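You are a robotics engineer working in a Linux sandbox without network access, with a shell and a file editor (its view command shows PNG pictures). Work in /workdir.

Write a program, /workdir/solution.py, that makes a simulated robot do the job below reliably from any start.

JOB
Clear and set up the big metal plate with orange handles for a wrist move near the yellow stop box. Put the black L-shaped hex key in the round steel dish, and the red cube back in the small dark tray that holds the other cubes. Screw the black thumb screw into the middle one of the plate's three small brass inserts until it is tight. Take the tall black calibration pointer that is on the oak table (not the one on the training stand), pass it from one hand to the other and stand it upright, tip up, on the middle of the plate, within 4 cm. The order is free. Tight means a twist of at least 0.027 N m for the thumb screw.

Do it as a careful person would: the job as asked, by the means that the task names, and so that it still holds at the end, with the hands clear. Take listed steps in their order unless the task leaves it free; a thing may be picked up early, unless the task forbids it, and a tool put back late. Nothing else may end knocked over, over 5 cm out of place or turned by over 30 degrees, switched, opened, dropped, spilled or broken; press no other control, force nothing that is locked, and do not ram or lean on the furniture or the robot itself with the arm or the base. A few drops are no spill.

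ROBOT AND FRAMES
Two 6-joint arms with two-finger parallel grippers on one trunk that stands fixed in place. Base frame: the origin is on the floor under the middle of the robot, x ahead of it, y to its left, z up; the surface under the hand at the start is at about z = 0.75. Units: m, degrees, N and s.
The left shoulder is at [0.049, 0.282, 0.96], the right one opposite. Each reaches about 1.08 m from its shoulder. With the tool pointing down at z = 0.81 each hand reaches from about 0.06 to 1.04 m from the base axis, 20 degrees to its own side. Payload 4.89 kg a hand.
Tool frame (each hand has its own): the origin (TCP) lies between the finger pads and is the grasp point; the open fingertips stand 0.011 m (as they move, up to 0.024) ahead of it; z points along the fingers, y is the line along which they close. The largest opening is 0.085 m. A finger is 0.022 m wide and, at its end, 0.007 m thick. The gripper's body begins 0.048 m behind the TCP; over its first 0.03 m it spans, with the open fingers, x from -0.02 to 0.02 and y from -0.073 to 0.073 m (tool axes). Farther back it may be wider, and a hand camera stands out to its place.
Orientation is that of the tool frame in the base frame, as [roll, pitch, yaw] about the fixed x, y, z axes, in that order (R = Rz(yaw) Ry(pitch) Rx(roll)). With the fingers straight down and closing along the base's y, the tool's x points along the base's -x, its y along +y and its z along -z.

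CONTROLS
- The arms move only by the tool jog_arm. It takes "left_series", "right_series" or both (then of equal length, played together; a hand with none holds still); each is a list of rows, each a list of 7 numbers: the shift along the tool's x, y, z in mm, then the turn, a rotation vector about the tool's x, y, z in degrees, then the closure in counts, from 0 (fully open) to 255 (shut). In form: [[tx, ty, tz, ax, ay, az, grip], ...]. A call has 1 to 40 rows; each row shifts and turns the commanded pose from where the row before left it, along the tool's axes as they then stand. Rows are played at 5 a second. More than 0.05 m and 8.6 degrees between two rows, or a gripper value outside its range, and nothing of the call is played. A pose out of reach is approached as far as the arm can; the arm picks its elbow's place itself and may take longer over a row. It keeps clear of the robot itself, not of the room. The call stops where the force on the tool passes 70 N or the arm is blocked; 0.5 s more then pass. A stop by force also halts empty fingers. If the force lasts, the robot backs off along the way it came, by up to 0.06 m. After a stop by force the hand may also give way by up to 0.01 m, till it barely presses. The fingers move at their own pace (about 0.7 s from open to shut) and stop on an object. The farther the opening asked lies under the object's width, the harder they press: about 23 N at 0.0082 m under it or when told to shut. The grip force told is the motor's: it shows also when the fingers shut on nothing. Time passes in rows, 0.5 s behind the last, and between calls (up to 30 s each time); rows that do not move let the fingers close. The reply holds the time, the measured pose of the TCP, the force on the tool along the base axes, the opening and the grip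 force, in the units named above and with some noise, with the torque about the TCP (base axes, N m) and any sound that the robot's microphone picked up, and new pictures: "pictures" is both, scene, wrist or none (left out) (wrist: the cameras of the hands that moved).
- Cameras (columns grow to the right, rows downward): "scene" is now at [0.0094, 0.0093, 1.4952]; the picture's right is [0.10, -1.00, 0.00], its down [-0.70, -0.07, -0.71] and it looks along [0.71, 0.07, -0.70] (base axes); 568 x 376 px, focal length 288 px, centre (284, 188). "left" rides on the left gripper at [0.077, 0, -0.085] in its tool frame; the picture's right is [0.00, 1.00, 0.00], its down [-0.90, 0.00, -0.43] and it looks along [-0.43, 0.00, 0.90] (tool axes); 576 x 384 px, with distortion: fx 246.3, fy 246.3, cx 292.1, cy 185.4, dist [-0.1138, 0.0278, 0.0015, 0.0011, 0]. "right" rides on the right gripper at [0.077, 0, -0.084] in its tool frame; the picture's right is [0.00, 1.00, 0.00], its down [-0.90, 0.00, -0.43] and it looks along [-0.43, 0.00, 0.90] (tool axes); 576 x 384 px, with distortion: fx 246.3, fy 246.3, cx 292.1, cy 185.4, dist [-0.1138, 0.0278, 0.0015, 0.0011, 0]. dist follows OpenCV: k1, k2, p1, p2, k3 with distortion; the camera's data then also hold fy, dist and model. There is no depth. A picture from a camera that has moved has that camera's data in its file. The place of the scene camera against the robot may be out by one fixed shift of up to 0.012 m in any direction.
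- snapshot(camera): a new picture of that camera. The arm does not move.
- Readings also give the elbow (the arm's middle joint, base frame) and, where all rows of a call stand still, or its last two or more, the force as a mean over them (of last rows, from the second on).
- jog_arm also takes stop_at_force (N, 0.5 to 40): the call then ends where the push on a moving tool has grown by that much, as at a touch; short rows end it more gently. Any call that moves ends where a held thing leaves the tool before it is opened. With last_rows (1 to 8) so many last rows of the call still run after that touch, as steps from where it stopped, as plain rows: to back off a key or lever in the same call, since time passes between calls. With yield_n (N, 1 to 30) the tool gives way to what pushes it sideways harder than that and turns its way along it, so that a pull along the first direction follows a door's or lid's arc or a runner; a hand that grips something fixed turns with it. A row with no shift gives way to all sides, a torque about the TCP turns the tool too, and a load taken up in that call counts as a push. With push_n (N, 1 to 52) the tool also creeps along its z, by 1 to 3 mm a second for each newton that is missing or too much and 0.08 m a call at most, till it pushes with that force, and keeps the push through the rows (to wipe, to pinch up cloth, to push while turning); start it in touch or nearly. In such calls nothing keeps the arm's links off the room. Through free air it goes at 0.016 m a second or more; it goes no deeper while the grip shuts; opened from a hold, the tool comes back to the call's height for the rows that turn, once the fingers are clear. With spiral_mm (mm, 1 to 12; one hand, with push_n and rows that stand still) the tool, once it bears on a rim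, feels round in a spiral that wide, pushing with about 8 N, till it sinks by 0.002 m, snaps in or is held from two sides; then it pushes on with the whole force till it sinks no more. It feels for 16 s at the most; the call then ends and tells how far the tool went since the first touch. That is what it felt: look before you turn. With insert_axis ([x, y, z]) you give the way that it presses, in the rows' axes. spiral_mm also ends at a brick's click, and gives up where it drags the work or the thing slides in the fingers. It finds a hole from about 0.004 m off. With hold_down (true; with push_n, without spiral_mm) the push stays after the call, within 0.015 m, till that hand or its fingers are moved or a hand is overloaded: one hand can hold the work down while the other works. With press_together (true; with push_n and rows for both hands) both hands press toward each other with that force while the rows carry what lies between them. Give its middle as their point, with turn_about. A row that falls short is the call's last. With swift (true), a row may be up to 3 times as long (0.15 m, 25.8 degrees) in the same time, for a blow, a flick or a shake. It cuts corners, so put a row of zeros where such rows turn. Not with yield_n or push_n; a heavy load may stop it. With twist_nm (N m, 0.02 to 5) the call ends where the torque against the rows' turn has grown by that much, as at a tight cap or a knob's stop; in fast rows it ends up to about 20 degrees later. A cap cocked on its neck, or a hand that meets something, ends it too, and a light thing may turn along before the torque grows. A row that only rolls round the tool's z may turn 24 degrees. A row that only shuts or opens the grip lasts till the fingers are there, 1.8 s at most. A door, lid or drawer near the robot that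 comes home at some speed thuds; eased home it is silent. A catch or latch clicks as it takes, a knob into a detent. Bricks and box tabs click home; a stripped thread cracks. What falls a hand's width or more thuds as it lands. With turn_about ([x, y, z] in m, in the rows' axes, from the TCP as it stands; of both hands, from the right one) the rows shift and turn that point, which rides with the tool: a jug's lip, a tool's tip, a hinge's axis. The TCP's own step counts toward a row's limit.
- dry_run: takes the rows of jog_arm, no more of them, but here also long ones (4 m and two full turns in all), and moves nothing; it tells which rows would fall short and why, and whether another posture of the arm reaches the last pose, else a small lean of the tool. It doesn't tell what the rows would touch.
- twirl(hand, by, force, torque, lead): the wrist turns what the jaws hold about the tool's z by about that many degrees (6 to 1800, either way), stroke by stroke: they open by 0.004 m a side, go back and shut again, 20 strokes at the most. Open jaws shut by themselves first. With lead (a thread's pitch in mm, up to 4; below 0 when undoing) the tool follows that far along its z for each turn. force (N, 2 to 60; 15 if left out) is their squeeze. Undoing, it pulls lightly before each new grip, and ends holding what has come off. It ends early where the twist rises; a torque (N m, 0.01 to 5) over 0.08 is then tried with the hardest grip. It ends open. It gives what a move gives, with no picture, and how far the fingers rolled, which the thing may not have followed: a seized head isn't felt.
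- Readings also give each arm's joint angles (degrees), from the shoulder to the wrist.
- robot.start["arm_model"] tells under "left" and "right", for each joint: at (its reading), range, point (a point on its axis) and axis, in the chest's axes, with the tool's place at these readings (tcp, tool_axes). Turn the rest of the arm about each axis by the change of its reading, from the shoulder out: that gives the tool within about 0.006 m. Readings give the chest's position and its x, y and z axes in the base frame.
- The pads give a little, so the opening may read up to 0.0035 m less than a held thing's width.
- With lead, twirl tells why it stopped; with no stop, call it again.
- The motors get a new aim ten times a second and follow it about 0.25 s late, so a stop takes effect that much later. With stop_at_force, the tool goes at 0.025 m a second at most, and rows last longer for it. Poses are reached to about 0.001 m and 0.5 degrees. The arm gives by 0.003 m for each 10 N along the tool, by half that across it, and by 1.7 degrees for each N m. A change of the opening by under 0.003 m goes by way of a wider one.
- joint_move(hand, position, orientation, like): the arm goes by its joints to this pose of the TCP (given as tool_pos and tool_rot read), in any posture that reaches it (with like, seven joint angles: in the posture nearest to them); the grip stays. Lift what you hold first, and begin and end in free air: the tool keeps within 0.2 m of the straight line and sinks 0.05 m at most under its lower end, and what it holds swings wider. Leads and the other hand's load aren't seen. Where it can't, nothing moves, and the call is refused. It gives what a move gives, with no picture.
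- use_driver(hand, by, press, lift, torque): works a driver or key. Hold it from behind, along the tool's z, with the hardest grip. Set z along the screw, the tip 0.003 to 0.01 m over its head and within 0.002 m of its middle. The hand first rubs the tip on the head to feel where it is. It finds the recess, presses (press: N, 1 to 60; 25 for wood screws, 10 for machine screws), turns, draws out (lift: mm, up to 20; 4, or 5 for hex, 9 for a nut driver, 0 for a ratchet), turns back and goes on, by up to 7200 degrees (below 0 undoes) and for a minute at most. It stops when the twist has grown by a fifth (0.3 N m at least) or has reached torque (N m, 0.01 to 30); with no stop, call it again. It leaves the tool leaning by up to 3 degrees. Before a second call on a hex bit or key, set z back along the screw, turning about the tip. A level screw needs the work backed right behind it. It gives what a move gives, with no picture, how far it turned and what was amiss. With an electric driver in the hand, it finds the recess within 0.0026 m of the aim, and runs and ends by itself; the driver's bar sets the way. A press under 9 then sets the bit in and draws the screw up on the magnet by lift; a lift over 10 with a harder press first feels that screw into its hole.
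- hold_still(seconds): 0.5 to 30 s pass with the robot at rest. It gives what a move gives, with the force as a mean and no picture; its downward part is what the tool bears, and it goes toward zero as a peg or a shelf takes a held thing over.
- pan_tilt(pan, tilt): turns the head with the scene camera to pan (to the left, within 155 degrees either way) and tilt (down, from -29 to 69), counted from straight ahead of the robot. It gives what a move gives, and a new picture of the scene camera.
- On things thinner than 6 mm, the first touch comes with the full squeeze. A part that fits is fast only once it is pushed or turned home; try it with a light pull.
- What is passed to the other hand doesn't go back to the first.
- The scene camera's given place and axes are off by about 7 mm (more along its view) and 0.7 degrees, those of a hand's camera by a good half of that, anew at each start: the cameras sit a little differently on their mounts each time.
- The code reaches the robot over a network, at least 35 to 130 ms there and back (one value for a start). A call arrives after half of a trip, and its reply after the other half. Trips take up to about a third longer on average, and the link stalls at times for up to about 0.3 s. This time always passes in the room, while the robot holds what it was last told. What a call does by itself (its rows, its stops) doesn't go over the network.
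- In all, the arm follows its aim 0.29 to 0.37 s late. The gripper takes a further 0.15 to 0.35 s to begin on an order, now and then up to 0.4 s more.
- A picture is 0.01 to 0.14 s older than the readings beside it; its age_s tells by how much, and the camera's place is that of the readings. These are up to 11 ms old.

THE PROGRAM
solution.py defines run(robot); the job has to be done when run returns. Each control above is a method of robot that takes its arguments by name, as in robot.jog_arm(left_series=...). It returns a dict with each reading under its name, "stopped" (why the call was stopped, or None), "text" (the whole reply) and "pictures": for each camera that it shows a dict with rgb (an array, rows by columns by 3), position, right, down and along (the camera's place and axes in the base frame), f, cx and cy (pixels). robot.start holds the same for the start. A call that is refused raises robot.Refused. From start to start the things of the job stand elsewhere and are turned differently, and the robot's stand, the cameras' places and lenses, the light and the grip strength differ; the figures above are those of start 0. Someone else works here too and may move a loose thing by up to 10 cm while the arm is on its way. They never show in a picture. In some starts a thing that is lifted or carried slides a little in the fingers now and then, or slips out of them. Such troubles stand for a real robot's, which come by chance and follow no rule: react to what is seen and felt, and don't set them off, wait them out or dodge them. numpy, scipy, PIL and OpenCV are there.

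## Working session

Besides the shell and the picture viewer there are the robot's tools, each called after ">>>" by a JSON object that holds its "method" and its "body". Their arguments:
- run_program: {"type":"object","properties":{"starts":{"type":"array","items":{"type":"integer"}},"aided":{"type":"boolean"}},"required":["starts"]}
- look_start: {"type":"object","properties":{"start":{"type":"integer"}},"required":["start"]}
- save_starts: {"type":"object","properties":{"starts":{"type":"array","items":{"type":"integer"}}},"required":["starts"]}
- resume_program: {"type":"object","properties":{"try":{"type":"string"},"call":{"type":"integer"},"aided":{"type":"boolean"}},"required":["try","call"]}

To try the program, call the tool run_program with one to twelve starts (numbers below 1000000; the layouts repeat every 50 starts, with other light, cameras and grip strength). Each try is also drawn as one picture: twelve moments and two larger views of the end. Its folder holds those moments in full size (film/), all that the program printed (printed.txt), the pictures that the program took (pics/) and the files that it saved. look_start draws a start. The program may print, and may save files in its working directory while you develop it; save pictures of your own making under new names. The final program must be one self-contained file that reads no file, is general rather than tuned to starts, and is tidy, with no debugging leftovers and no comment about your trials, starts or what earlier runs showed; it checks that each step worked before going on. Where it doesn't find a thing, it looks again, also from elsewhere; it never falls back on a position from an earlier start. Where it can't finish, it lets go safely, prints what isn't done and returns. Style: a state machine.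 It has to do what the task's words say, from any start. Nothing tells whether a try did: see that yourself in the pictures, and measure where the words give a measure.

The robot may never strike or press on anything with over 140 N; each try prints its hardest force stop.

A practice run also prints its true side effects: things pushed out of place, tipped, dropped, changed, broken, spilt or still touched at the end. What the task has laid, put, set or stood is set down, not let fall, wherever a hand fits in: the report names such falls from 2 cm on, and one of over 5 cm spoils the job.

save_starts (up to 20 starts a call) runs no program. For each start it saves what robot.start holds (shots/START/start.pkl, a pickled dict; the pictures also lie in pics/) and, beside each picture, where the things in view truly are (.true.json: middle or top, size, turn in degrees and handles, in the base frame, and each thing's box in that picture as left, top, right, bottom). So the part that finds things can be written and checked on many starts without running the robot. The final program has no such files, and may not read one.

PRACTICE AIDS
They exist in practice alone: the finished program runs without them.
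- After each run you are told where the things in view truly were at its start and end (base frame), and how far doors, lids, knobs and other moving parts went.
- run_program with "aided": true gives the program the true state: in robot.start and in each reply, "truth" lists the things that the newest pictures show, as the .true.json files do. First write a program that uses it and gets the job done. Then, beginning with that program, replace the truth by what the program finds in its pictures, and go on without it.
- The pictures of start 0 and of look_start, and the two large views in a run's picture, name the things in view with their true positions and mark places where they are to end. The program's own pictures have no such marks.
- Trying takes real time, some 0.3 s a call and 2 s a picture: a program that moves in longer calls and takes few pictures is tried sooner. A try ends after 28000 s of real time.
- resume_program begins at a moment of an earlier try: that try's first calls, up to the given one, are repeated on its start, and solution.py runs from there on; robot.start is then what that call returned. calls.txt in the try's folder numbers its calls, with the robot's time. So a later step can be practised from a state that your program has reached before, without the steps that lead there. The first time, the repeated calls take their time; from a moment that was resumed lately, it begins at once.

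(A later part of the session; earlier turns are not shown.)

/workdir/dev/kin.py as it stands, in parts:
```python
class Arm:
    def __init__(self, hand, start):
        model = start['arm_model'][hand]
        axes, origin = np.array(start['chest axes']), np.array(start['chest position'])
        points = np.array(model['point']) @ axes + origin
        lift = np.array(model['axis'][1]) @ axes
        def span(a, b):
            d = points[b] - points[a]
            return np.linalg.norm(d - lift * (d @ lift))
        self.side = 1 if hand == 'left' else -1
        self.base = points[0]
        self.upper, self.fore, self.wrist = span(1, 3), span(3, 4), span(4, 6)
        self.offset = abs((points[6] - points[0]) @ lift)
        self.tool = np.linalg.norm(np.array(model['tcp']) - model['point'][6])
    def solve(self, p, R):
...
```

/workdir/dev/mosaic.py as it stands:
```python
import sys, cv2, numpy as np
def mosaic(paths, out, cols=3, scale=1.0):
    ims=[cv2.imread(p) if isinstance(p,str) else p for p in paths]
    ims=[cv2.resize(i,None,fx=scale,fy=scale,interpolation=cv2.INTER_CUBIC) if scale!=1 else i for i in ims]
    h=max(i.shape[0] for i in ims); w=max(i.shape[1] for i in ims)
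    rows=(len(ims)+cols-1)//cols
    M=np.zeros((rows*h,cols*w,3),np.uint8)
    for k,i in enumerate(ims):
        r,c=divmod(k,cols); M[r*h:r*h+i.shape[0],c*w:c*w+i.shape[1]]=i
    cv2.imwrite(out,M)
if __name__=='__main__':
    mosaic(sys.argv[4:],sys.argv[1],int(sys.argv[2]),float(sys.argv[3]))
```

View /workdir/dev/m.png

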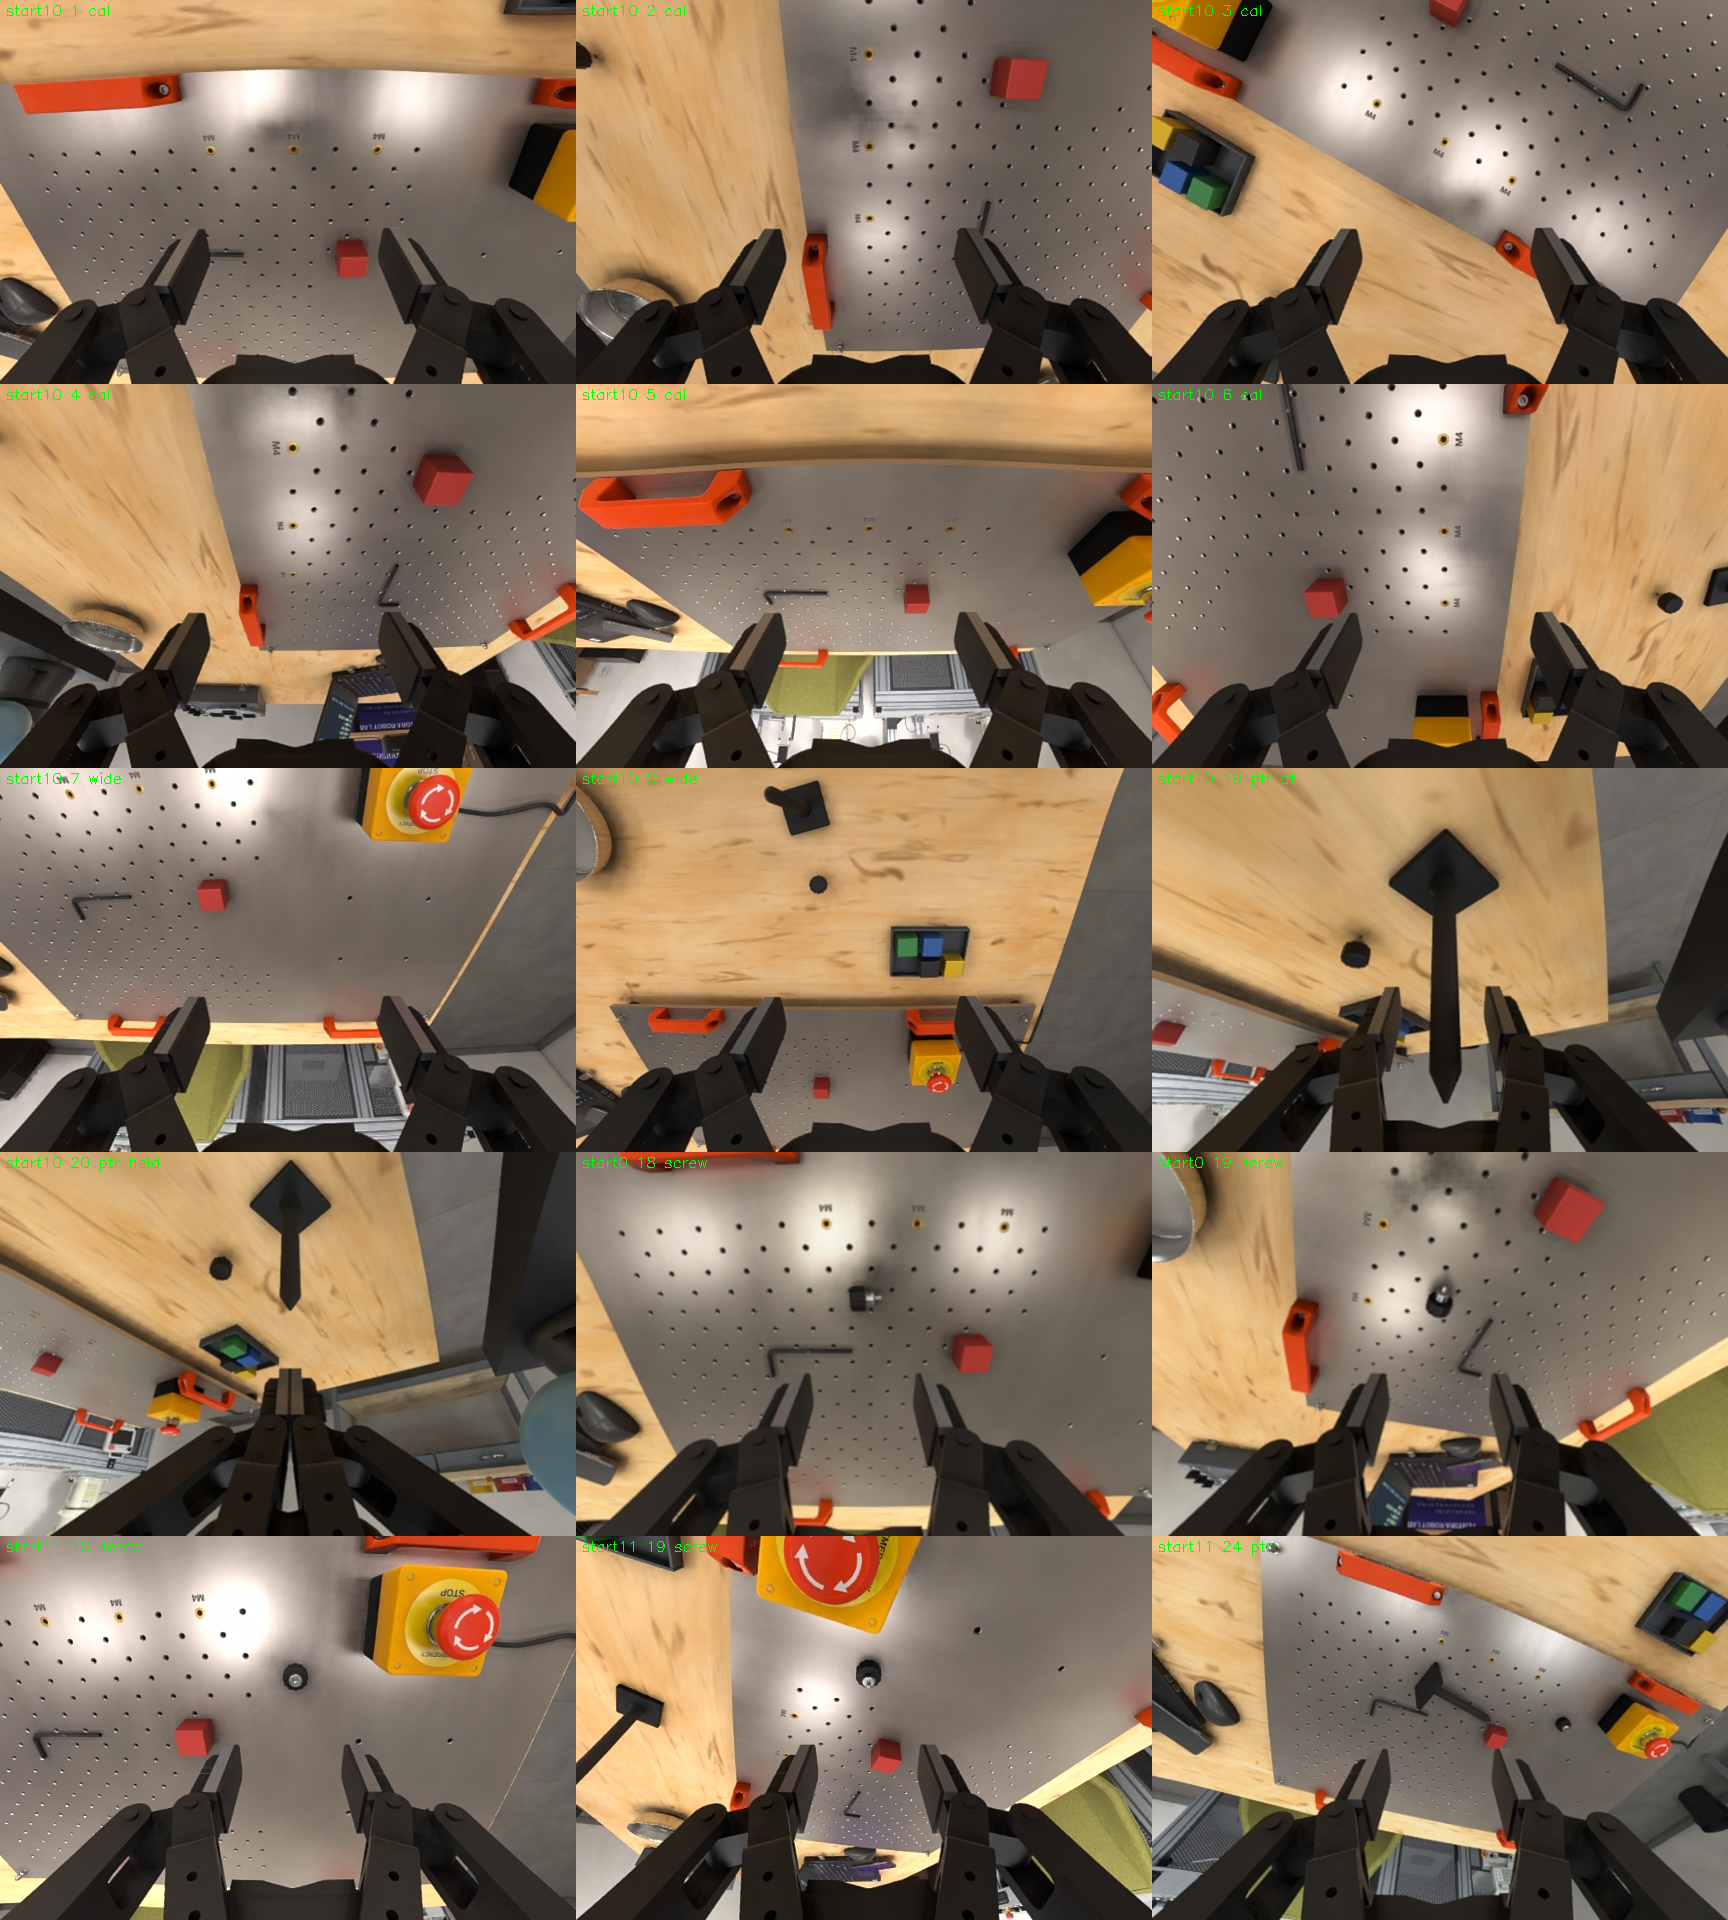

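```bash
mkdir -p /workdir/dev/src; cd /workdir/dev/src; cat > a_geometry.py <<'E'
"""Clears the fixture plate and sets it up for a wrist move.

The hex key goes into the dish, the red cube into the tray, the pointer from hand to hand onto
the middle of the plate and the thumb screw into the middle insert. Things are found by fitting
their known shapes to the pictures, and moves are checked against a model of arms and table.
Lengths are in metres and angles in degrees, except that shapes are drawn up in millimetres.
"""
import enum
import itertools
from dataclasses import dataclass, replace

import cv2
import numpy as np
from scipy import ndimage
from scipy.optimize import least_squares
from scipy.spatial.distance import cdist
from scipy.spatial.transform import Rotation


class Setback(Exception):
    """A step did not work out; the state machine recovers and tries again."""


# ------------------------------------------------------------------------------------ geometry

UP = np.array([0.0, 0.0, 1.0])
norm, inverse = np.linalg.norm, np.linalg.inv


def frame(position=(0, 0, 0), yaw=0.0, pitch=0.0, roll=0.0):
    """Rigid transform as a 4 x 4 matrix; arrays of arguments give a stack of them."""
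    angles = np.stack(np.broadcast_arrays(roll, pitch, yaw), axis=-1)
    result = np.tile(np.eye(4), angles.shape[:-1] + (1, 1))
    result[..., :3, :3] = Rotation.from_euler("xyz", angles, degrees=True).as_matrix()
    result[..., :3, 3] = position
    return result


def carry(transform, points):
    """Points of a frame, expressed in that frame's parent."""
    points = np.asarray(points, float)
    if transform.ndim == 2:
        return points @ transform[:3, :3].T + transform[:3, 3]
    return points @ transform[:, :3, :3].transpose(0, 2, 1) + transform[:, None, :3, 3]


def wrap(angle):
    return (angle + 180) % 360 - 180


def heading(vector):
    return np.degrees(np.arctan2(vector[1], vector[0]))


def compass(yaw):
    """Level unit vector with this heading."""
    return np.array([np.cos(np.radians(yaw)), np.sin(np.radians(yaw)), 0.0])


def grid(xs, ys):
    return np.stack(np.meshgrid(xs, ys, indexing="ij"), axis=-1).reshape(-1, 2)


def box(xs, ys, zs):
    return np.array(list(itertools.product(xs, ys, zs))) / 1000


def rod(start, end, radius, end_radius=None, sides=20):
    """Corners of a prism or cone between two points."""
    start, end = np.array(start, float), np.array(end, float)
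    axis = (end - start) / norm(end - start)
    first = np.cross(axis, UP) if abs(axis[2]) < 0.9 else np.array([1.0, 0.0, 0.0])
    angles = np.arange(sides) * 2 * np.pi / sides
    ring = np.outer(np.cos(angles), first) + np.outer(np.sin(angles), np.cross(axis, first))
    return np.vstack([start + radius * ring, end + (end_radius or radius) * ring]) / 1000


def border(flat_parts, parts, spacing, gap):
    """Samples the outline that convex parts have together in a flat picture of them.

    Gives the points on the parts, their outward normals in the picture and their parts' numbers.
    """
    flat_parts = [flat.astype(np.float32) for flat in flat_parts]
    hulls = [cv2.convexHull(flat, returnPoints=False)[:, 0] for flat in flat_parts]
    points, normals, owners = [], [], []
    for number, (part, flat, hull) in enumerate(zip(parts, flat_parts, hulls)):
        ring = np.append(hull, hull[0])
        sides = np.diff(flat[ring], axis=0)
        way = np.append(0, np.cumsum(norm(sides, axis=1)))
        count = int(np.clip(way[-1] / spacing, 12, 90))
        at = (np.arange(count) + 0.5) * way[-1] / count
        side = sides[np.searchsorted(way, at) - 1]
        normal = side[:, ::-1] * [1, -1] / norm(side, axis=1, keepdims=True)
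        both = np.hstack([part, flat])[ring]
        samples = np.column_stack([np.interp(at, way, column) for column in both.T])
        others = [flat_parts[i][hulls[i]] for i in range(len(parts)) if i != number]
        free = [all(cv2.pointPolygonTest(other, tuple(spot), False) < 0 for other in others)
                for spot in samples[:, 3:] + gap * normal]
        points.append(samples[free, :3])
        normals.append(normal[free])
        owners.append(np.full(sum(free), number))
    return np.vstack(points), np.vstack(normals), np.concatenate(owners)


E
cat > b_shapes.py <<'E'
# -------------------------------------------------------------------------------------- things

TABLE_TOP = 0.75
PLATE_HEIGHT = 0.032
PLATE_HALF = np.array([0.249, 0.398])
INSERT_ROW = np.array([-0.178, -0.063, PLATE_HEIGHT])   # the middle insert, in the plate's frame
INSERT_SPACING = 0.08
DISH_FLOOR, DISH_RADIUS = 0.014, 0.074
TRAY_FLOOR, TRAY_INNER_HALF = 0.003, np.array([0.039, 0.058])
CUBE_SIDE = 0.03
SCREWED_IN_HEIGHT = 0.022


class Thing:
    """A rigid thing made of convex parts, and where it was last seen.

    `seen` are the parts that stand out in `tint`, `solid` those that a hand can run into.
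    `stances` names the ways it can rest, each as (pitch, roll, yaws that look different).
    """

    def __init__(self, name, tint, seen, solid=None, stances=None):
        self.name, self.tint, self.seen = name, tint, seen
        self.solid = solid or seen
        self.stances = stances or {"upright": (0, 0, [0])}
        self.pose, self.stance = None, "upright"

    @property
    def position(self):
        return self.pose[:3, 3]

    def resting(self, stance):
        """Its pose when it rests in this stance at the origin."""
        pitch, roll, _ = self.stances[stance]
        tipped = frame(pitch=pitch, roll=roll)
        return frame(-carry(tipped, np.vstack(self.solid))[:, 2].min() * UP) @ tipped

    def parts(self):
        return [] if self.pose is None else [carry(self.pose, part) for part in self.solid]

    def bonus(self, view, pose, stance):
        """Evidence for a stance that the outline does not give."""
        return 0.0


class Screw(Thing):
    """Only the knob is dark; the glint of the steel collar tells which way the shank points."""

    def bonus(self, view, pose, stance):
        spot = carry(pose, [0, 0, 0.0065 if stance == "upright" else -0.0135])
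        disc = view.project(spot) + grid(*[np.linspace(-1, 1, 7)] * 2) * 0.0045 * view.scale(spot)
        levels = view.sample(view.tints["dark"], disc)
        glint = min(1.0, 3 * levels.std() / (levels.mean() + 20)) if np.isfinite(levels).all() else 0
        return 0.25 * (0.3 - glint if stance == "upright" else glint - 0.7)


def make_things():
    def turns(span, step):
        return np.arange(0, span, step)

    handles = [box((x - 11, x + 11), (y - 60, y + 60), (57, 71))
               for x in (-237, 237) for y in (-229, 229)]
    posts = [box((x - 11, x + 11), (y - 68, y + 68), (32, 71))
             for x in (-237, 237) for y in (-229, 229)]
    stop_box = box((-208, -136), (171, 243), (62, 96))
    plate = Thing("plate", "vivid", [stop_box] + handles,
                  [box((-249, 249), (-398, 398), (0, 32)), box((-208, -136), (171, 259), (32, 100)),
                   rod((-172, 207, 96), (-172, 207, 132), 22)] + posts,
                  {"upright": (0, 0, turns(360, 2))})
    wall = [carry(frame(yaw=yaw), box((62, 75), (-19, 19), (0, 42))) for yaw in turns(360, 30)]
    dish = Thing("dish", "steel", [rod((0, 0, 41), (0, 0, 42), 73.5, sides=48)], wall)
    tray = Thing("tray", "dark", [box((-42, 42), (-61, 61), (0, 16))],
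                 [box((-42, 42), (-61, 61), (0, 16)), box((-35, 35), (-54, 54), (3, 33))],
                 {"upright": (0, 0, turns(180, 6))})
    arms = [rod((-56, 0, 0), (28, 0, 0), 2.9, sides=6), rod((36, 8, 0), (36, 33, 0), 2.9, sides=6)]
    bend = np.vstack([arms[0][6:], arms[1][:6], rod((33, 2, 0), (34, 3, 0), 2.9, sides=6)])
    key = Thing("hex key", "dark", arms + [bend], None,
                {"upright": (0, 0, turns(360, 5)), "flipped": (0, 180, turns(360, 5))})
    cube = Thing("red cube", "red", [box(*[(-15, 15)] * 3)], None,
                 {"upright": (0, 0, turns(90, 15))})
    knob = rod((0, 0, -6.5), (0, 0, 6.5), 11.7)
    screw = Screw("thumb screw", "dark", [knob],
                  [knob, rod((0, 0, -15), (0, 0, -6.5), 6), rod((0, 0, -22.5), (0, 0, -15), 2)],
                  {"upright": (0, 0, [0]), "head down": (180, 0, [0]),
                   "lying": (90, 0, turns(360, 20))})
    stem = np.vstack([rod((0, 0, 6), (0, 0, 122), 7.2), rod((0, 0, 122), (0, 0, 137), 7.2, 1)])
    pointer = Thing("pointer", "dark", [box((-28, 28), (-28, 28), (0, 6)), stem], None,
                    {"upright": (0, 0, turns(90, 10)), "lying": (100.5, 0, turns(360, 5))})
    return plate, dish, tray, key, cube, screw, pointer


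def finger_reach(opening):
    """How far the fingertips stand ahead of the TCP."""
    return np.interp(opening, [0.02, 0.031, 0.052, 0.07, 0.085], [24, 23.3, 20.5, 16, 11]) / 1000


def finger_parts(opening):
    """Pads, fingers and links of a gripper as six-sided solids in the tool frame."""
    inner, tip = 500 * opening, 1000 * finger_reach(opening)
    sections = [[(11, inner, inner + 6.5, tip), (11, inner, inner + 6.5, tip - 6)],
                [(11, inner, inner + 12.5, tip - 6), (12, inner, inner + 18, tip - 38)],
                [(19, inner, inner + 24, tip - 42), (20, 6 + inner / 5, 64 + inner / 5, -70)]]
    return [np.vstack([box((-x, x), (side * near, side * far), [z]) for x, near, far, z in pair])
            for side in (1, -1) for pair in sections]


PALM = box((-22, 22), (-36, 36), (-80, -66))


E
cat > c_vision.py <<'E'
# -------------------------------------------------------------------------------------- vision

SURE = 0.62     # least score of a fit that counts as a sighting


class View:
    """A picture without its lens distortion. In each of its tints one kind of thing is dark."""

    def __init__(self, picture, mount=np.eye(4), covers=()):
        lens = np.array([[picture["f"], 0, picture["cx"]],
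                         [0, picture.get("fy", picture["f"]), picture["cy"]], [0, 0, 1.0]])
        rgb = np.ascontiguousarray(picture["rgb"][..., :3])
        if picture.get("dist") is not None:
            rgb = cv2.undistort(rgb, lens, np.array(picture["dist"], float))
        self.told = np.eye(4)
        self.told[:3] = np.column_stack([picture[k] for k in ("right", "down", "along", "position")])
        self.lens, self.covers = lens, list(covers)
        self.eye = (self.told @ mount)[:3, 3]
        self.matrix = lens @ inverse(self.told @ mount)[:3]
        self.rgb = cv2.GaussianBlur(rgb.astype(np.float32), (0, 0), 0.6)
        red, green, blue = (self.rgb + 8).transpose(2, 0, 1)
        pale = (self.rgb.min(axis=2) + 8) / (self.rgb.max(axis=2) + 8)
        self.tints = {"dark": red,
                      "red": np.minimum(np.maximum(green, blue) / red, 0.75),
                      "vivid": np.minimum(pale, 0.45),
                      "steel": np.clip((red - blue) / (red + 20), 0.15, 0.4)}

    def project(self, points):
        image = np.asarray(points) @ self.matrix[:, :3].T + self.matrix[:, 3]
        return image[..., :2] / np.maximum(image[..., 2:], 0.01)

    def scale(self, point):
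        """Pixels to a metre at this point."""
        return self.lens[0, 0] / norm(point - self.eye)

    def masked(self, image, covers=()):
        """A copy of an image with NaN where the fingers or other known parts are in the way."""
        hidden = np.zeros(image.shape, np.uint8)
        for part in self.covers + list(covers):
            if (part @ self.matrix[2, :3] + self.matrix[2, 3]).max() > 0.01:
                hull = cv2.convexHull(np.round(self.project(part)).astype(np.int32))
                cv2.fillConvexPoly(hidden, hull, 1)
        return np.where(cv2.dilate(hidden, np.ones((5, 5), np.uint8)), np.nan, image)

    @staticmethod
    def sample(image, pixels, order=1):
        return ndimage.map_coordinates(image, np.moveaxis(pixels[..., ::-1], -1, 0), order=order,
                                       cval=np.nan)


def contrast(inner, outer):
    """1 where the inside is at most half as bright as the outside, 0 where they are alike."""
    return np.clip(2 * (outer - inner) / outer, -0.5, 1)


def search(view, image, thing, spots):
    """Rough poses of a thing that rests on one of the ground spots, the likeliest first."""
    guesses = []
    for stance, (_, _, yaws) in thing.stances.items():
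        rest = thing.resting(stance)
        parts = [carry(rest, part) for part in thing.seen]
        anchor = parts[0].mean(axis=0)
        halves = np.array([min(cv2.minAreaRect(1000 * part[:, :2].astype(np.float32))[1]) / 2000
                           for part in parts])
        gap = 2.5 / view.scale(spots.mean(axis=0)) + 0.003 + 0.4 * min(np.ptp(parts[0][:, 2]), 0.03)

        centres = spots + anchor[2] * UP
        middle = view.sample(image, view.project(centres), 0)
        centres, middle = centres[np.isfinite(middle)], middle[np.isfinite(middle)]
        ring = np.array([compass(yaw) for yaw in range(0, 360, 45)]) * (1.5 * halves[0] + gap)
        around = view.sample(image, view.project(centres[:, None] + ring), 0)
        promise = np.nan_to_num(contrast(middle[:, None], around), nan=0.5).mean(axis=1)
        centres = centres[np.argsort(-promise)[:min((promise > 0.3).sum(), 60000 // len(yaws))]]
        if not len(centres):
            continue

        points, normals, owners = border([1000 * part[:, :2] for part in parts], parts, 15, 4)
        points[:, 2] = [parts[owner][:, 2].mean() for owner in owners]
        outward = np.pad(normals, ((0, 0), (0, 1)))
        probes = np.stack([points - outward * np.minimum(halves[owners], gap)[:, None],
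                           points + outward * gap]) - anchor
        for yaw in yaws:
            places = centres[:, None, None] + carry(frame(yaw=yaw), probes)
            inner, outer = view.sample(image, view.project(places), 0).transpose(1, 0, 2)
            scores = np.nan_to_num(contrast(inner, outer), nan=0.3).mean(axis=1)
            guesses += [(scores[i], stance, centres[i], frame(centres[i], yaw) @ frame(-anchor) @ rest)
                        for i in np.argsort(-scores)[:12] if scores[i] > 0.35]
    chosen = []
    for _, stance, centre, pose in sorted(guesses, key=lambda guess: -guess[0]):
        rivals = [other for other in chosen if other[0] == stance]
        if len(rivals) < 4 and not any(norm(centre - other[1]) < 0.02
                                       and pose[:3, :2].ravel() @ other[2][:3, :2].ravel() > 1.3
                                       for other in rivals):
            chosen.append((stance, centre, pose))
    return [(stance, pose) for stance, _, pose in chosen]


def edges(view, image, thing, pose, reach):
    """Outline points of a thing, and how far out and how strong the edge found at each is."""
    parts = [carry(pose, part) for part in thing.seen]
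    points, normals, owners = border([view.project(part) for part in parts], parts, 3, 2)
    steps = np.arange(-reach - 2.5, reach + 2.6, 0.5)
    pixels = view.project(points)
    profiles = view.sample(image, pixels[:, None] + steps[:, None] * normals[:, None])
    visible = np.isfinite(profiles[:, np.abs(steps) <= 3]).all(axis=1)
    windows = np.lib.stride_tricks.sliding_window_view(profiles[visible], 11, axis=1)
    steps = steps[5:-5]
    strength = np.nan_to_num(contrast(windows[..., :6].min(axis=2), windows[..., 5:].max(axis=2)))
    slope = np.nan_to_num(windows[..., 6] - windows[..., 4]).clip(0) * strength.clip(0) ** 2
    best = (slope * np.exp(-0.5 * (steps / reach) ** 2)).argmax(axis=1)
    weights = slope ** 2 * (np.abs(steps - steps[best, None]) <= 1) + 1e-12
    shifts = weights @ steps / weights.sum(axis=1)
    return (points[visible], normals[visible], owners[visible], shifts,
            strength[np.arange(len(best)), best].clip(0), visible.mean())


def fit(view, image, thing, pose, moved, slack=0.008):
    """Slides a thing's outline onto the edges in the picture; gives the pose and a score.

    `moved(pose, change)` applies two shifts and a turn: the freedom that the thing has.
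    """
    scale = view.scale(pose[:3, 3])
    for reach in np.round([max(3, slack * scale), max(3, slack * scale / 2), 3, 3]):
        points, normals, _, shifts, strength, _ = edges(view, image, thing, pose, reach)
        if len(points) < 8:
            return pose, 0.0
        own, before = carry(inverse(pose), points), view.project(points)
        units = np.diag([0.001, 0.001, 1.0])
        slopes = np.column_stack([((view.project(carry(moved(pose, unit), own)) - before) * normals)
                                  .sum(axis=1) for unit in units])
        change = np.zeros(3)
        for _ in range(6):
            weights = strength ** 2 / (1 + ((slopes @ change - shifts) / (reach / 3)) ** 2)
            change = np.linalg.solve(slopes.T * weights @ slopes + 0.03 * np.eye(3),
                                     slopes.T * weights @ shifts)
        pose = moved(pose, units @ change)
    points, _, owners, shifts, strength, share = edges(view, image, thing, pose, 3)
    if len(points) < 8 or share < 0.3:
        return pose, 0.0
    agreement = strength * np.exp(-(shifts / (1.6 + 0.0005 * scale)) ** 2)
    each = [agreement[owners == owner].mean() for owner in set(owners) if (owners == owner).sum() > 7]
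    score = 0.7 * agreement.mean() + 0.3 * min(each, default=agreement.mean())
    return pose, score * min(1.0, 0.7 + 0.4 * share)


def slid_on_ground(pose, change):
    return frame(pose[:3, 3] + [change[0], change[1], 0], change[2]) @ frame(-pose[:3, 3]) @ pose


def brass_map(view, spots):
    """How much yellower than its surroundings the plate is at each spot of a patch."""
    red, _, blue = view.rgb.transpose(2, 0, 1)
    yellow = (red - blue) / (cv2.blur(red, (15, 15)) + 20)
    values = view.sample(view.masked(yellow), view.project(spots))
    return np.nan_to_num(values - np.median(values[np.isfinite(values)])) if np.isfinite(
        values).any() else np.zeros(values.shape)


def patch(centre, yaw, half, step):
    """Square of level points around a centre, as rows and columns."""
    offsets = np.arange(-half, half + step / 2, step)
    flat = np.pad(grid(offsets, offsets), ((0, 0), (0, 1)))
    return carry(frame(centre, yaw), flat).reshape(len(offsets), len(offsets), 3)


def find_insert_row(view, plate):
    """The middle one of three brass rings in a row, near where the plate's pose puts it."""
    spots = patch(carry(plate, INSERT_ROW), heading(plate[:, 0]), 0.06, 0.002)
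    rings = []
    for place in (-1, 0, 1):
        brass = ndimage.gaussian_filter(brass_map(view, spots + place * INSERT_SPACING * plate[:3, 1]), 1)
        spot = brass - ndimage.grey_opening(brass, 9)
        rings.append(ndimage.maximum_filter(spot, 5) if place else spot)
    score = np.min(rings, axis=0)
    return spots.reshape(-1, 3)[score.argmax()] if score.max() > 0.06 else None


def find_ring(view, guess):
    """Pixel of the middle of the brass ring near a point, or None."""
    spots = patch(guess, 0, 0.022, 0.0005)
    brass = brass_map(view, spots)
    blob = ndimage.gaussian_filter(brass, 5) - ndimage.gaussian_filter(brass, 12)
    blob[norm(spots - guess, axis=2) > 0.016] = 0
    if blob.max() < 0.04:
        return None
    centre = spots.reshape(-1, 3)[blob.argmax()]
    ring = Thing("ring", "blue", [rod((0, 0, -0.1), (0, 0, 0), 4.7)])
    pose, score = fit(view, view.masked(view.rgb[..., 2] + 8), ring, frame(centre), slid_on_ground, 0)
    return view.project(pose[:3, 3]) if score > 0.5 else None


def adjust(sightings, names, row, yaw):
    """Solves for the hand cameras' mounts and the row of inserts from rings seen in many views.

    A sighting is (camera name, view, ring number, pixel). Gives the mounts, the middle insert,
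    the plate's yaw and the sightings' errors in pixels.
    """
    def unpack(x):
        mounts = {name: frame(x[6 * i:6 * i + 3] * 0.004, *x[6 * i + 3:6 * i + 6] * 0.5)
                  for i, name in enumerate(names)}
        return mounts, row + x[-5:-2] * [0.02, 0.02, 0.001], yaw + 3 * x[-2], INSERT_SPACING + x[-1] * 0.002

    def errors(x):
        mounts, middle, turn, spacing = unpack(x)
        result = []
        for name, view, number, pixel in sightings:
            point = middle + number * spacing * compass(turn + 90)
            image = view.lens @ carry(inverse(view.told @ mounts[name]), point)
            result.append(image[:2] / image[2] - pixel)
        return np.array(result)

    best = least_squares(lambda x: np.append(errors(x) / 0.4, x), np.zeros(6 * len(names) + 5),
                         loss="soft_l1").x
    return *unpack(best)[:3], norm(errors(best), axis=1)


E
cd ..; cat > vt.py <<'E'
import pickle,glob,time,sys
exec(''.join(open(f'/workdir/dev/src/{n}.py').read() for n in ('a_geometry','b_shapes','c_vision')))
from mosaic import mosaic
NAMES={'plate':'fixture plate','dish':'steel parts dish','tray':'cube tray','hex key':'hex key','red cube':'red practice cube','thumb screw':'thumb screw','pointer':'calibration pointer'}
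def toolof(st,h): r=st[h+'_tool_rot']; return frame(st[h+'_tool_pos'],r[2],r[1],r[0])
def mkview(entry,mount=np.eye(4)):
    tag,cam,c,st=entry
    cov=[] if cam=='scene' else [carry(toolof(st,cam),p) for p in finger_parts(st[cam+'_gripper_width'])+[PALM]]
    return View(c,mount,cov)
def draw(view,parts,col=(0,255,0),im=None):
    if im is None: im=np.ascontiguousarray(view.rgb[...,::-1].clip(0,255).astype(np.uint8))
    for p in parts: cv2.polylines(im,[cv2.convexHull(np.round(view.project(p)*16).astype(np.int32))],True,col,1,cv2.LINE_AA,4)
    return im
def true(st,name):
    for t in st.get('truth',[]):
        if t['name']==name and 'centre' in t: return t
def calib(L,verbose=False):
    P=true(L[0][3],'fixture plate')['centre']; plate=frame([P[0]+.012,P[1]-.015,.75],1.0)
    S=[];row=None;n=0
    for e in L:
        if e[0]!='cal': continue
        v=mkview(e); n+=3
        if row is None: row=find_insert_row(v,plate)
        if row is None: print('no row'); continue
        for k in (-1,0,1):
            px=find_ring(v,row+k*INSERT_SPACING*plate[:3,1])
            if px is not None: S.append((e[1],v,k,px))
    m,mid,yaw,err=adjust(S,['left','right'],row,1.0)
    if verbose: print(len(S),'/',n,'mid err',((mid-[P[0]-.178,P[1]-.063,.782])*1000).round(2),'yaw',round(yaw,2),'px',np.median(err).round(2),err.max().round(2),[(x[:3,3]*1000).round(1).tolist() for x in m.values()])
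    return m,frame([P[0],P[1],.75])
E
python3 - <<'E'
from vt import *
for s in (0,5,10,11,12,13,14,15):
    L=pickle.load(open(f'../runs/009_start{s}/log.pkl','rb')); t=time.time()
    m,plate=calib(L,True)
    if s==11:
        ims=[]; T=make_things(); T[0].pose=plate
        for i in (1,3,7,8,18,21,22,23,24):
            v=mkview(L[i],m[L[i][1]]); im=draw(v,v.covers); draw(v,T[0].parts(),(255,0,0),im); draw(v,[carry(plate,p) for p in T[0].seen],(255,255,0),im); ims.append(im)
        mosaic(ims,'m.png',3)
E
```

```text
35 / 36 mid err [ 0.61 -0.47  0.48] yaw -0.23 px 0.73 3.87 [[3.4, -4.8, -0.2], [-3.5, 1.7, 1.6]]
33 / 36 mid err [ 0.48  0.43 -0.01] yaw -0.5 px 0.84 2.92 [[2.6, 1.7, -15.0], [0.5, 2.4, 1.3]]
34 / 36 mid err [ 0.74  0.07 -0.17] yaw 0.68 px 1.08 4.3 [[-0.9, -0.2, -1.9], [2.3, -3.0, -5.1]]
34 / 36 mid err [ 0.64 -0.65  0.01] yaw -0.13 px 1.01 4.27 [[0.6, 1.4, -1.3], [-1.1, 2.2, 2.2]]
34 / 36 mid err [ 0.63 -0.05  0.67] yaw -0.3 px 0.87 2.89 [[1.9, -0.6, -4.3], [3.2, -2.1, -0.8]]
35 / 36 mid err [0.2  0.24 0.22] yaw -0.01 px 0.8 3.55 [[-6.3, -1.0, 4.6], [-1.1, -0.2, -5.4]]
35 / 36 mid err [-0.12 -0.77  0.76] yaw -0.06 px 1.14 3.52 [[-0.5, -0.2, -4.9], [-0.7, 0.1, -0.1]]
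35 / 36 mid err [0.48 0.46 0.  ] yaw 0.09 px 0.94 2.9 [[-0.3, 1.2, -2.7], [-0.1, -1.7, -5.5]]
```

View /workdir/dev/m.png

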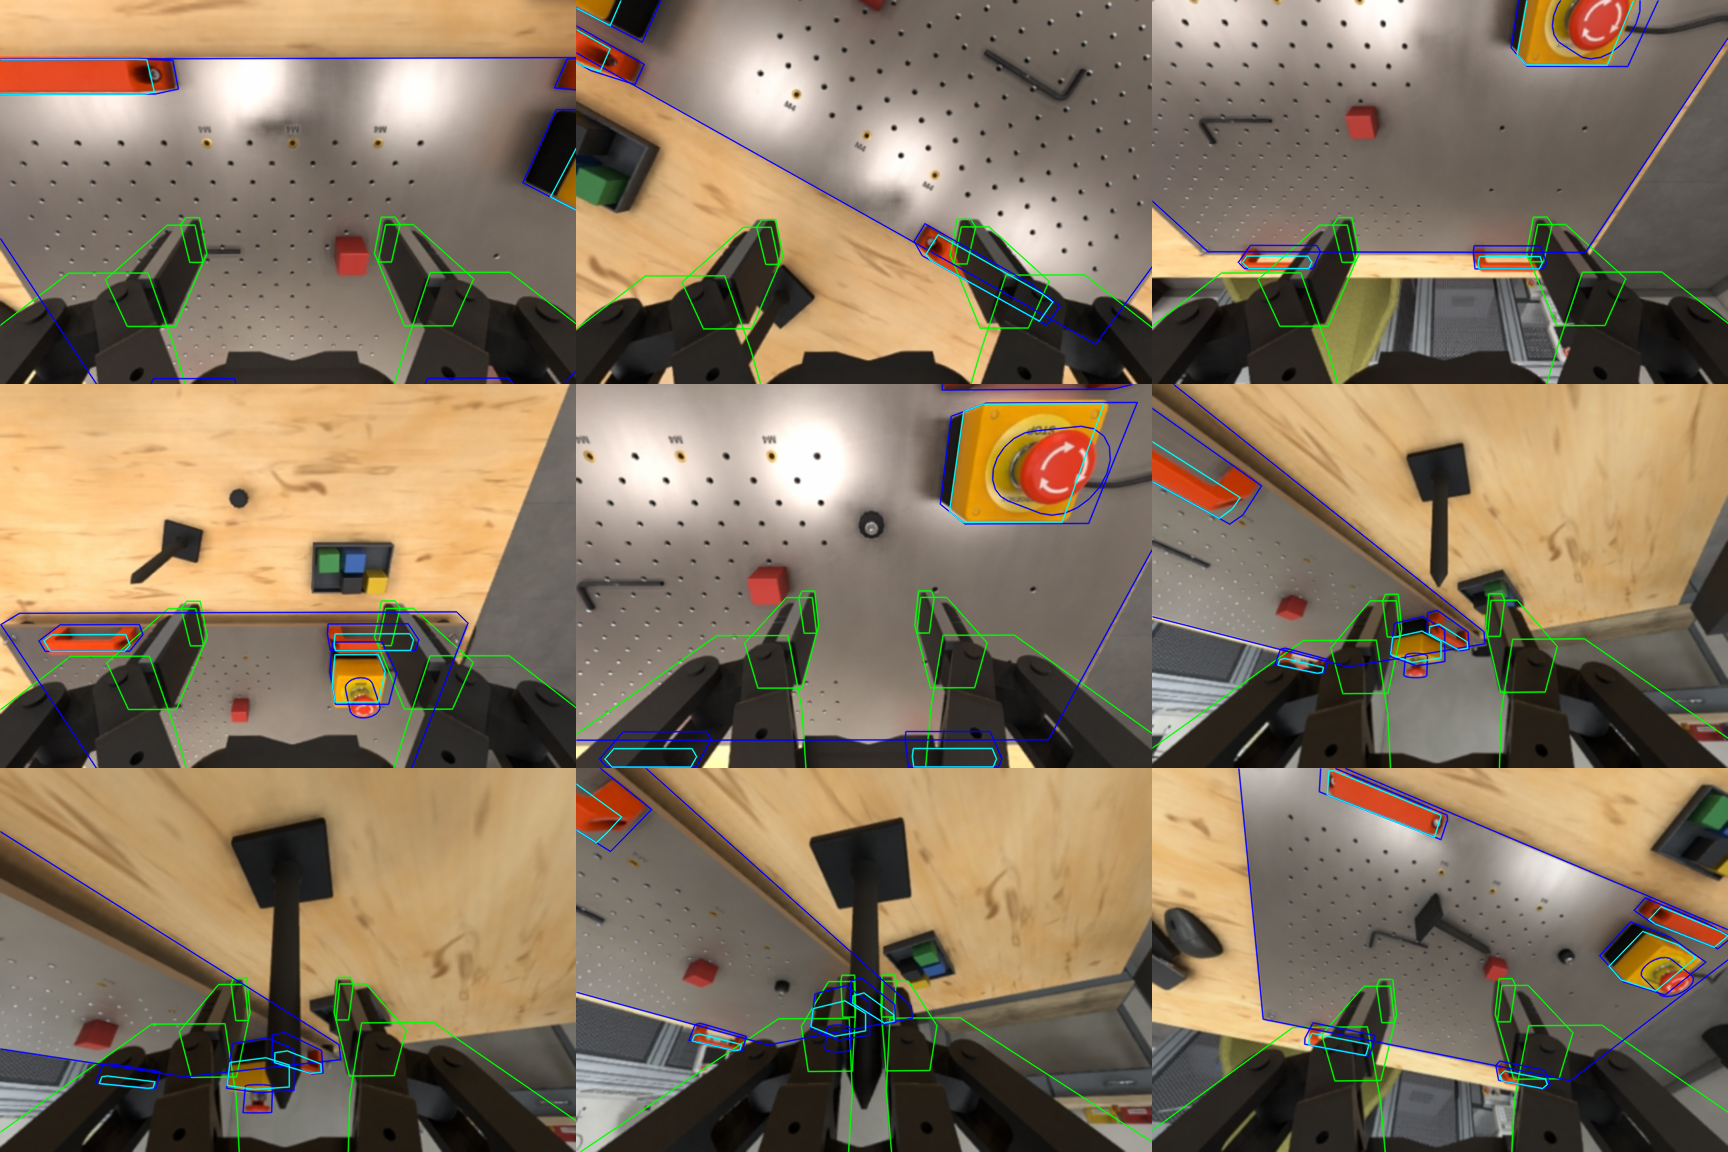

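```bash
cd /workdir/dev; python3 - <<'E'
from vt import *
ims=[]
for s in (5,10):
    L=pickle.load(open(f'../runs/009_start{s}/log.pkl','rb'))
    m,plate=calib(L,True); row=carry(plate,INSERT_ROW)
    for e in L:
        if e[0]!='cal': continue
        v=mkview(e); v2=mkview(e,m[e[1]]); out=[]
        for k in (-1,0,1):
            g=row+k*INSERT_SPACING*plate[:3,1]; px=find_ring(v,g)
            if px is None: ims.append(np.zeros((105,105,3),np.uint8)); out.append(None); continue
            c=np.round(px).astype(int); im=cv2.resize(cv2.getRectSubPix(v.rgb[...,::-1].copy(),(21,21),tuple(map(float,c))),None,fx=5,fy=5,interpolation=cv2.INTER_CUBIC).clip(0,255).astype(np.uint8)
            for q,col in ((px,(0,255,0)),(v2.project(g),(0,0,255))): cv2.circle(im,tuple(np.round((q-c+10)*5+2).astype(int)),2,col,-1)
            ims.append(im); out.append((px-v2.project(g)).round(1).tolist())
        st=e[3]; print(e[1],out,e[2]['age_s'],carry(inverse(toolof(st,e[1])),e[2]['position']).round(4))
mosaic(ims,'m.png',18)
E
```

```text
33 / 36 mid err [ 0.48  0.43 -0.01] yaw -0.5 px 0.84 2.92 [[2.6, 1.7, -15.0], [0.5, 2.4, 1.3]]
left [None, [-0.0, 0.8], [1.5, 1.3]] 0.128 [ 0.0767 -0.0003 -0.0846]
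left [[0.1, 1.9], [0.3, -0.1], [1.7, -0.6]] 0.14 [ 0.0761  0.0002 -0.0845]
left [[3.0, 0.8], [1.5, -1.3], [-1.2, -2.5]] 0.111 [ 0.0765  0.0001 -0.0848]
left [[0.9, 0.9], [0.7, -0.0], [2.0, -1.2]] 0.137 [ 0.0761  0.     -0.0844]
left [[-2.5, -0.7], [-0.6, 0.1], [1.5, 0.2]] 0.135 [ 0.0768 -0.0007 -0.0847]
left [[0.6, -4.4], [-0.9, 0.2], [-0.9, 1.3]] 0.119 [ 0.0773 -0.0003 -0.0846]
right [None, [0.9, 0.5], None] 0.125 [ 0.077   0.0011 -0.0841]
right [[0.4, -1.2], [-1.3, 1.9], [-0.5, 2.3]] 0.133 [ 0.0755  0.0003 -0.084 ]
right [[0.9, -1.0], [-1.7, -0.0], [-3.4, 0.3]] 0.138 [ 0.0759 -0.0005 -0.0842]
right [[0.4, -1.0], [1.3, 0.4], [-1.0, 1.3]] 0.134 [ 0.076   0.0007 -0.0839]
right [[-1.2, -0.7], [0.7, 0.0], [2.2, 0.5]] 0.119 [ 0.0773  0.0011 -0.0843]
right [[-0.9, 0.6], [-0.7, -0.6], [1.9, -5.0]] 0.113 [ 0.0778 -0.0004 -0.0843]
34 / 36 mid err [ 0.74  0.07 -0.17] yaw 0.68 px 1.08 4.3 [[-0.9, -0.2, -1.9], [2.3, -3.0, -5.1]]
left [None, [-0.1, -0.2], None] 0.029 [ 0.0777 -0.0001 -0.0844]
left [[0.3, 0.8], [-0.1, 1.0], [-0.9, -3.1]] 0.03 [ 0.0765 -0.0007 -0.0848]
left [[0.8, -1.1], [1.2, -0.4], [-0.7, 0.0]] 0.039 [ 0.0762 -0.0003 -0.0847]
left [[1.3, -0.0], [-0.1, 0.1], [-1.0, -2.9]] 0.055 [ 0.0769 -0.0008 -0.0846]
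left [[-0.3, 0.2], [0.0, 0.0], [0.7, -1.0]] 0.043 [ 0.0774 -0.     -0.0851]
left [[0.1, -1.6], [0.1, 0.8], [0.9, 0.4]] 0.054 [ 0.0772  0.0007 -0.0848]
right [[-0.4, 2.5], [0.7, 1.7], [0.6, 0.9]] 0.038 [ 0.0753  0.0006 -0.084 ]
right [[-2.4, -0.5], [-2.2, 1.1], [-0.8, 1.1]] 0.053 [ 0.0761 -0.0014 -0.084 ]
right [[-0.3, -3.5], [-1.8, -1.5], [-1.3, -1.8]] 0.046 [ 0.0776 -0.0011 -0.0836]
right [[-2.2, -1.1], [-2.1, 0.5], [1.4, 0.2]] 0.048 [ 0.0768 -0.0014 -0.0837]
right [[1.4, 1.3], [0.2, 0.9], [0.3, -0.4]] 0.04 [ 0.076   0.0003 -0.0833]
right [[2.0, -0.4], [1.6, -1.4], [0.5, -2.1]] 0.038 [ 0.0775  0.0008 -0.0843]
```

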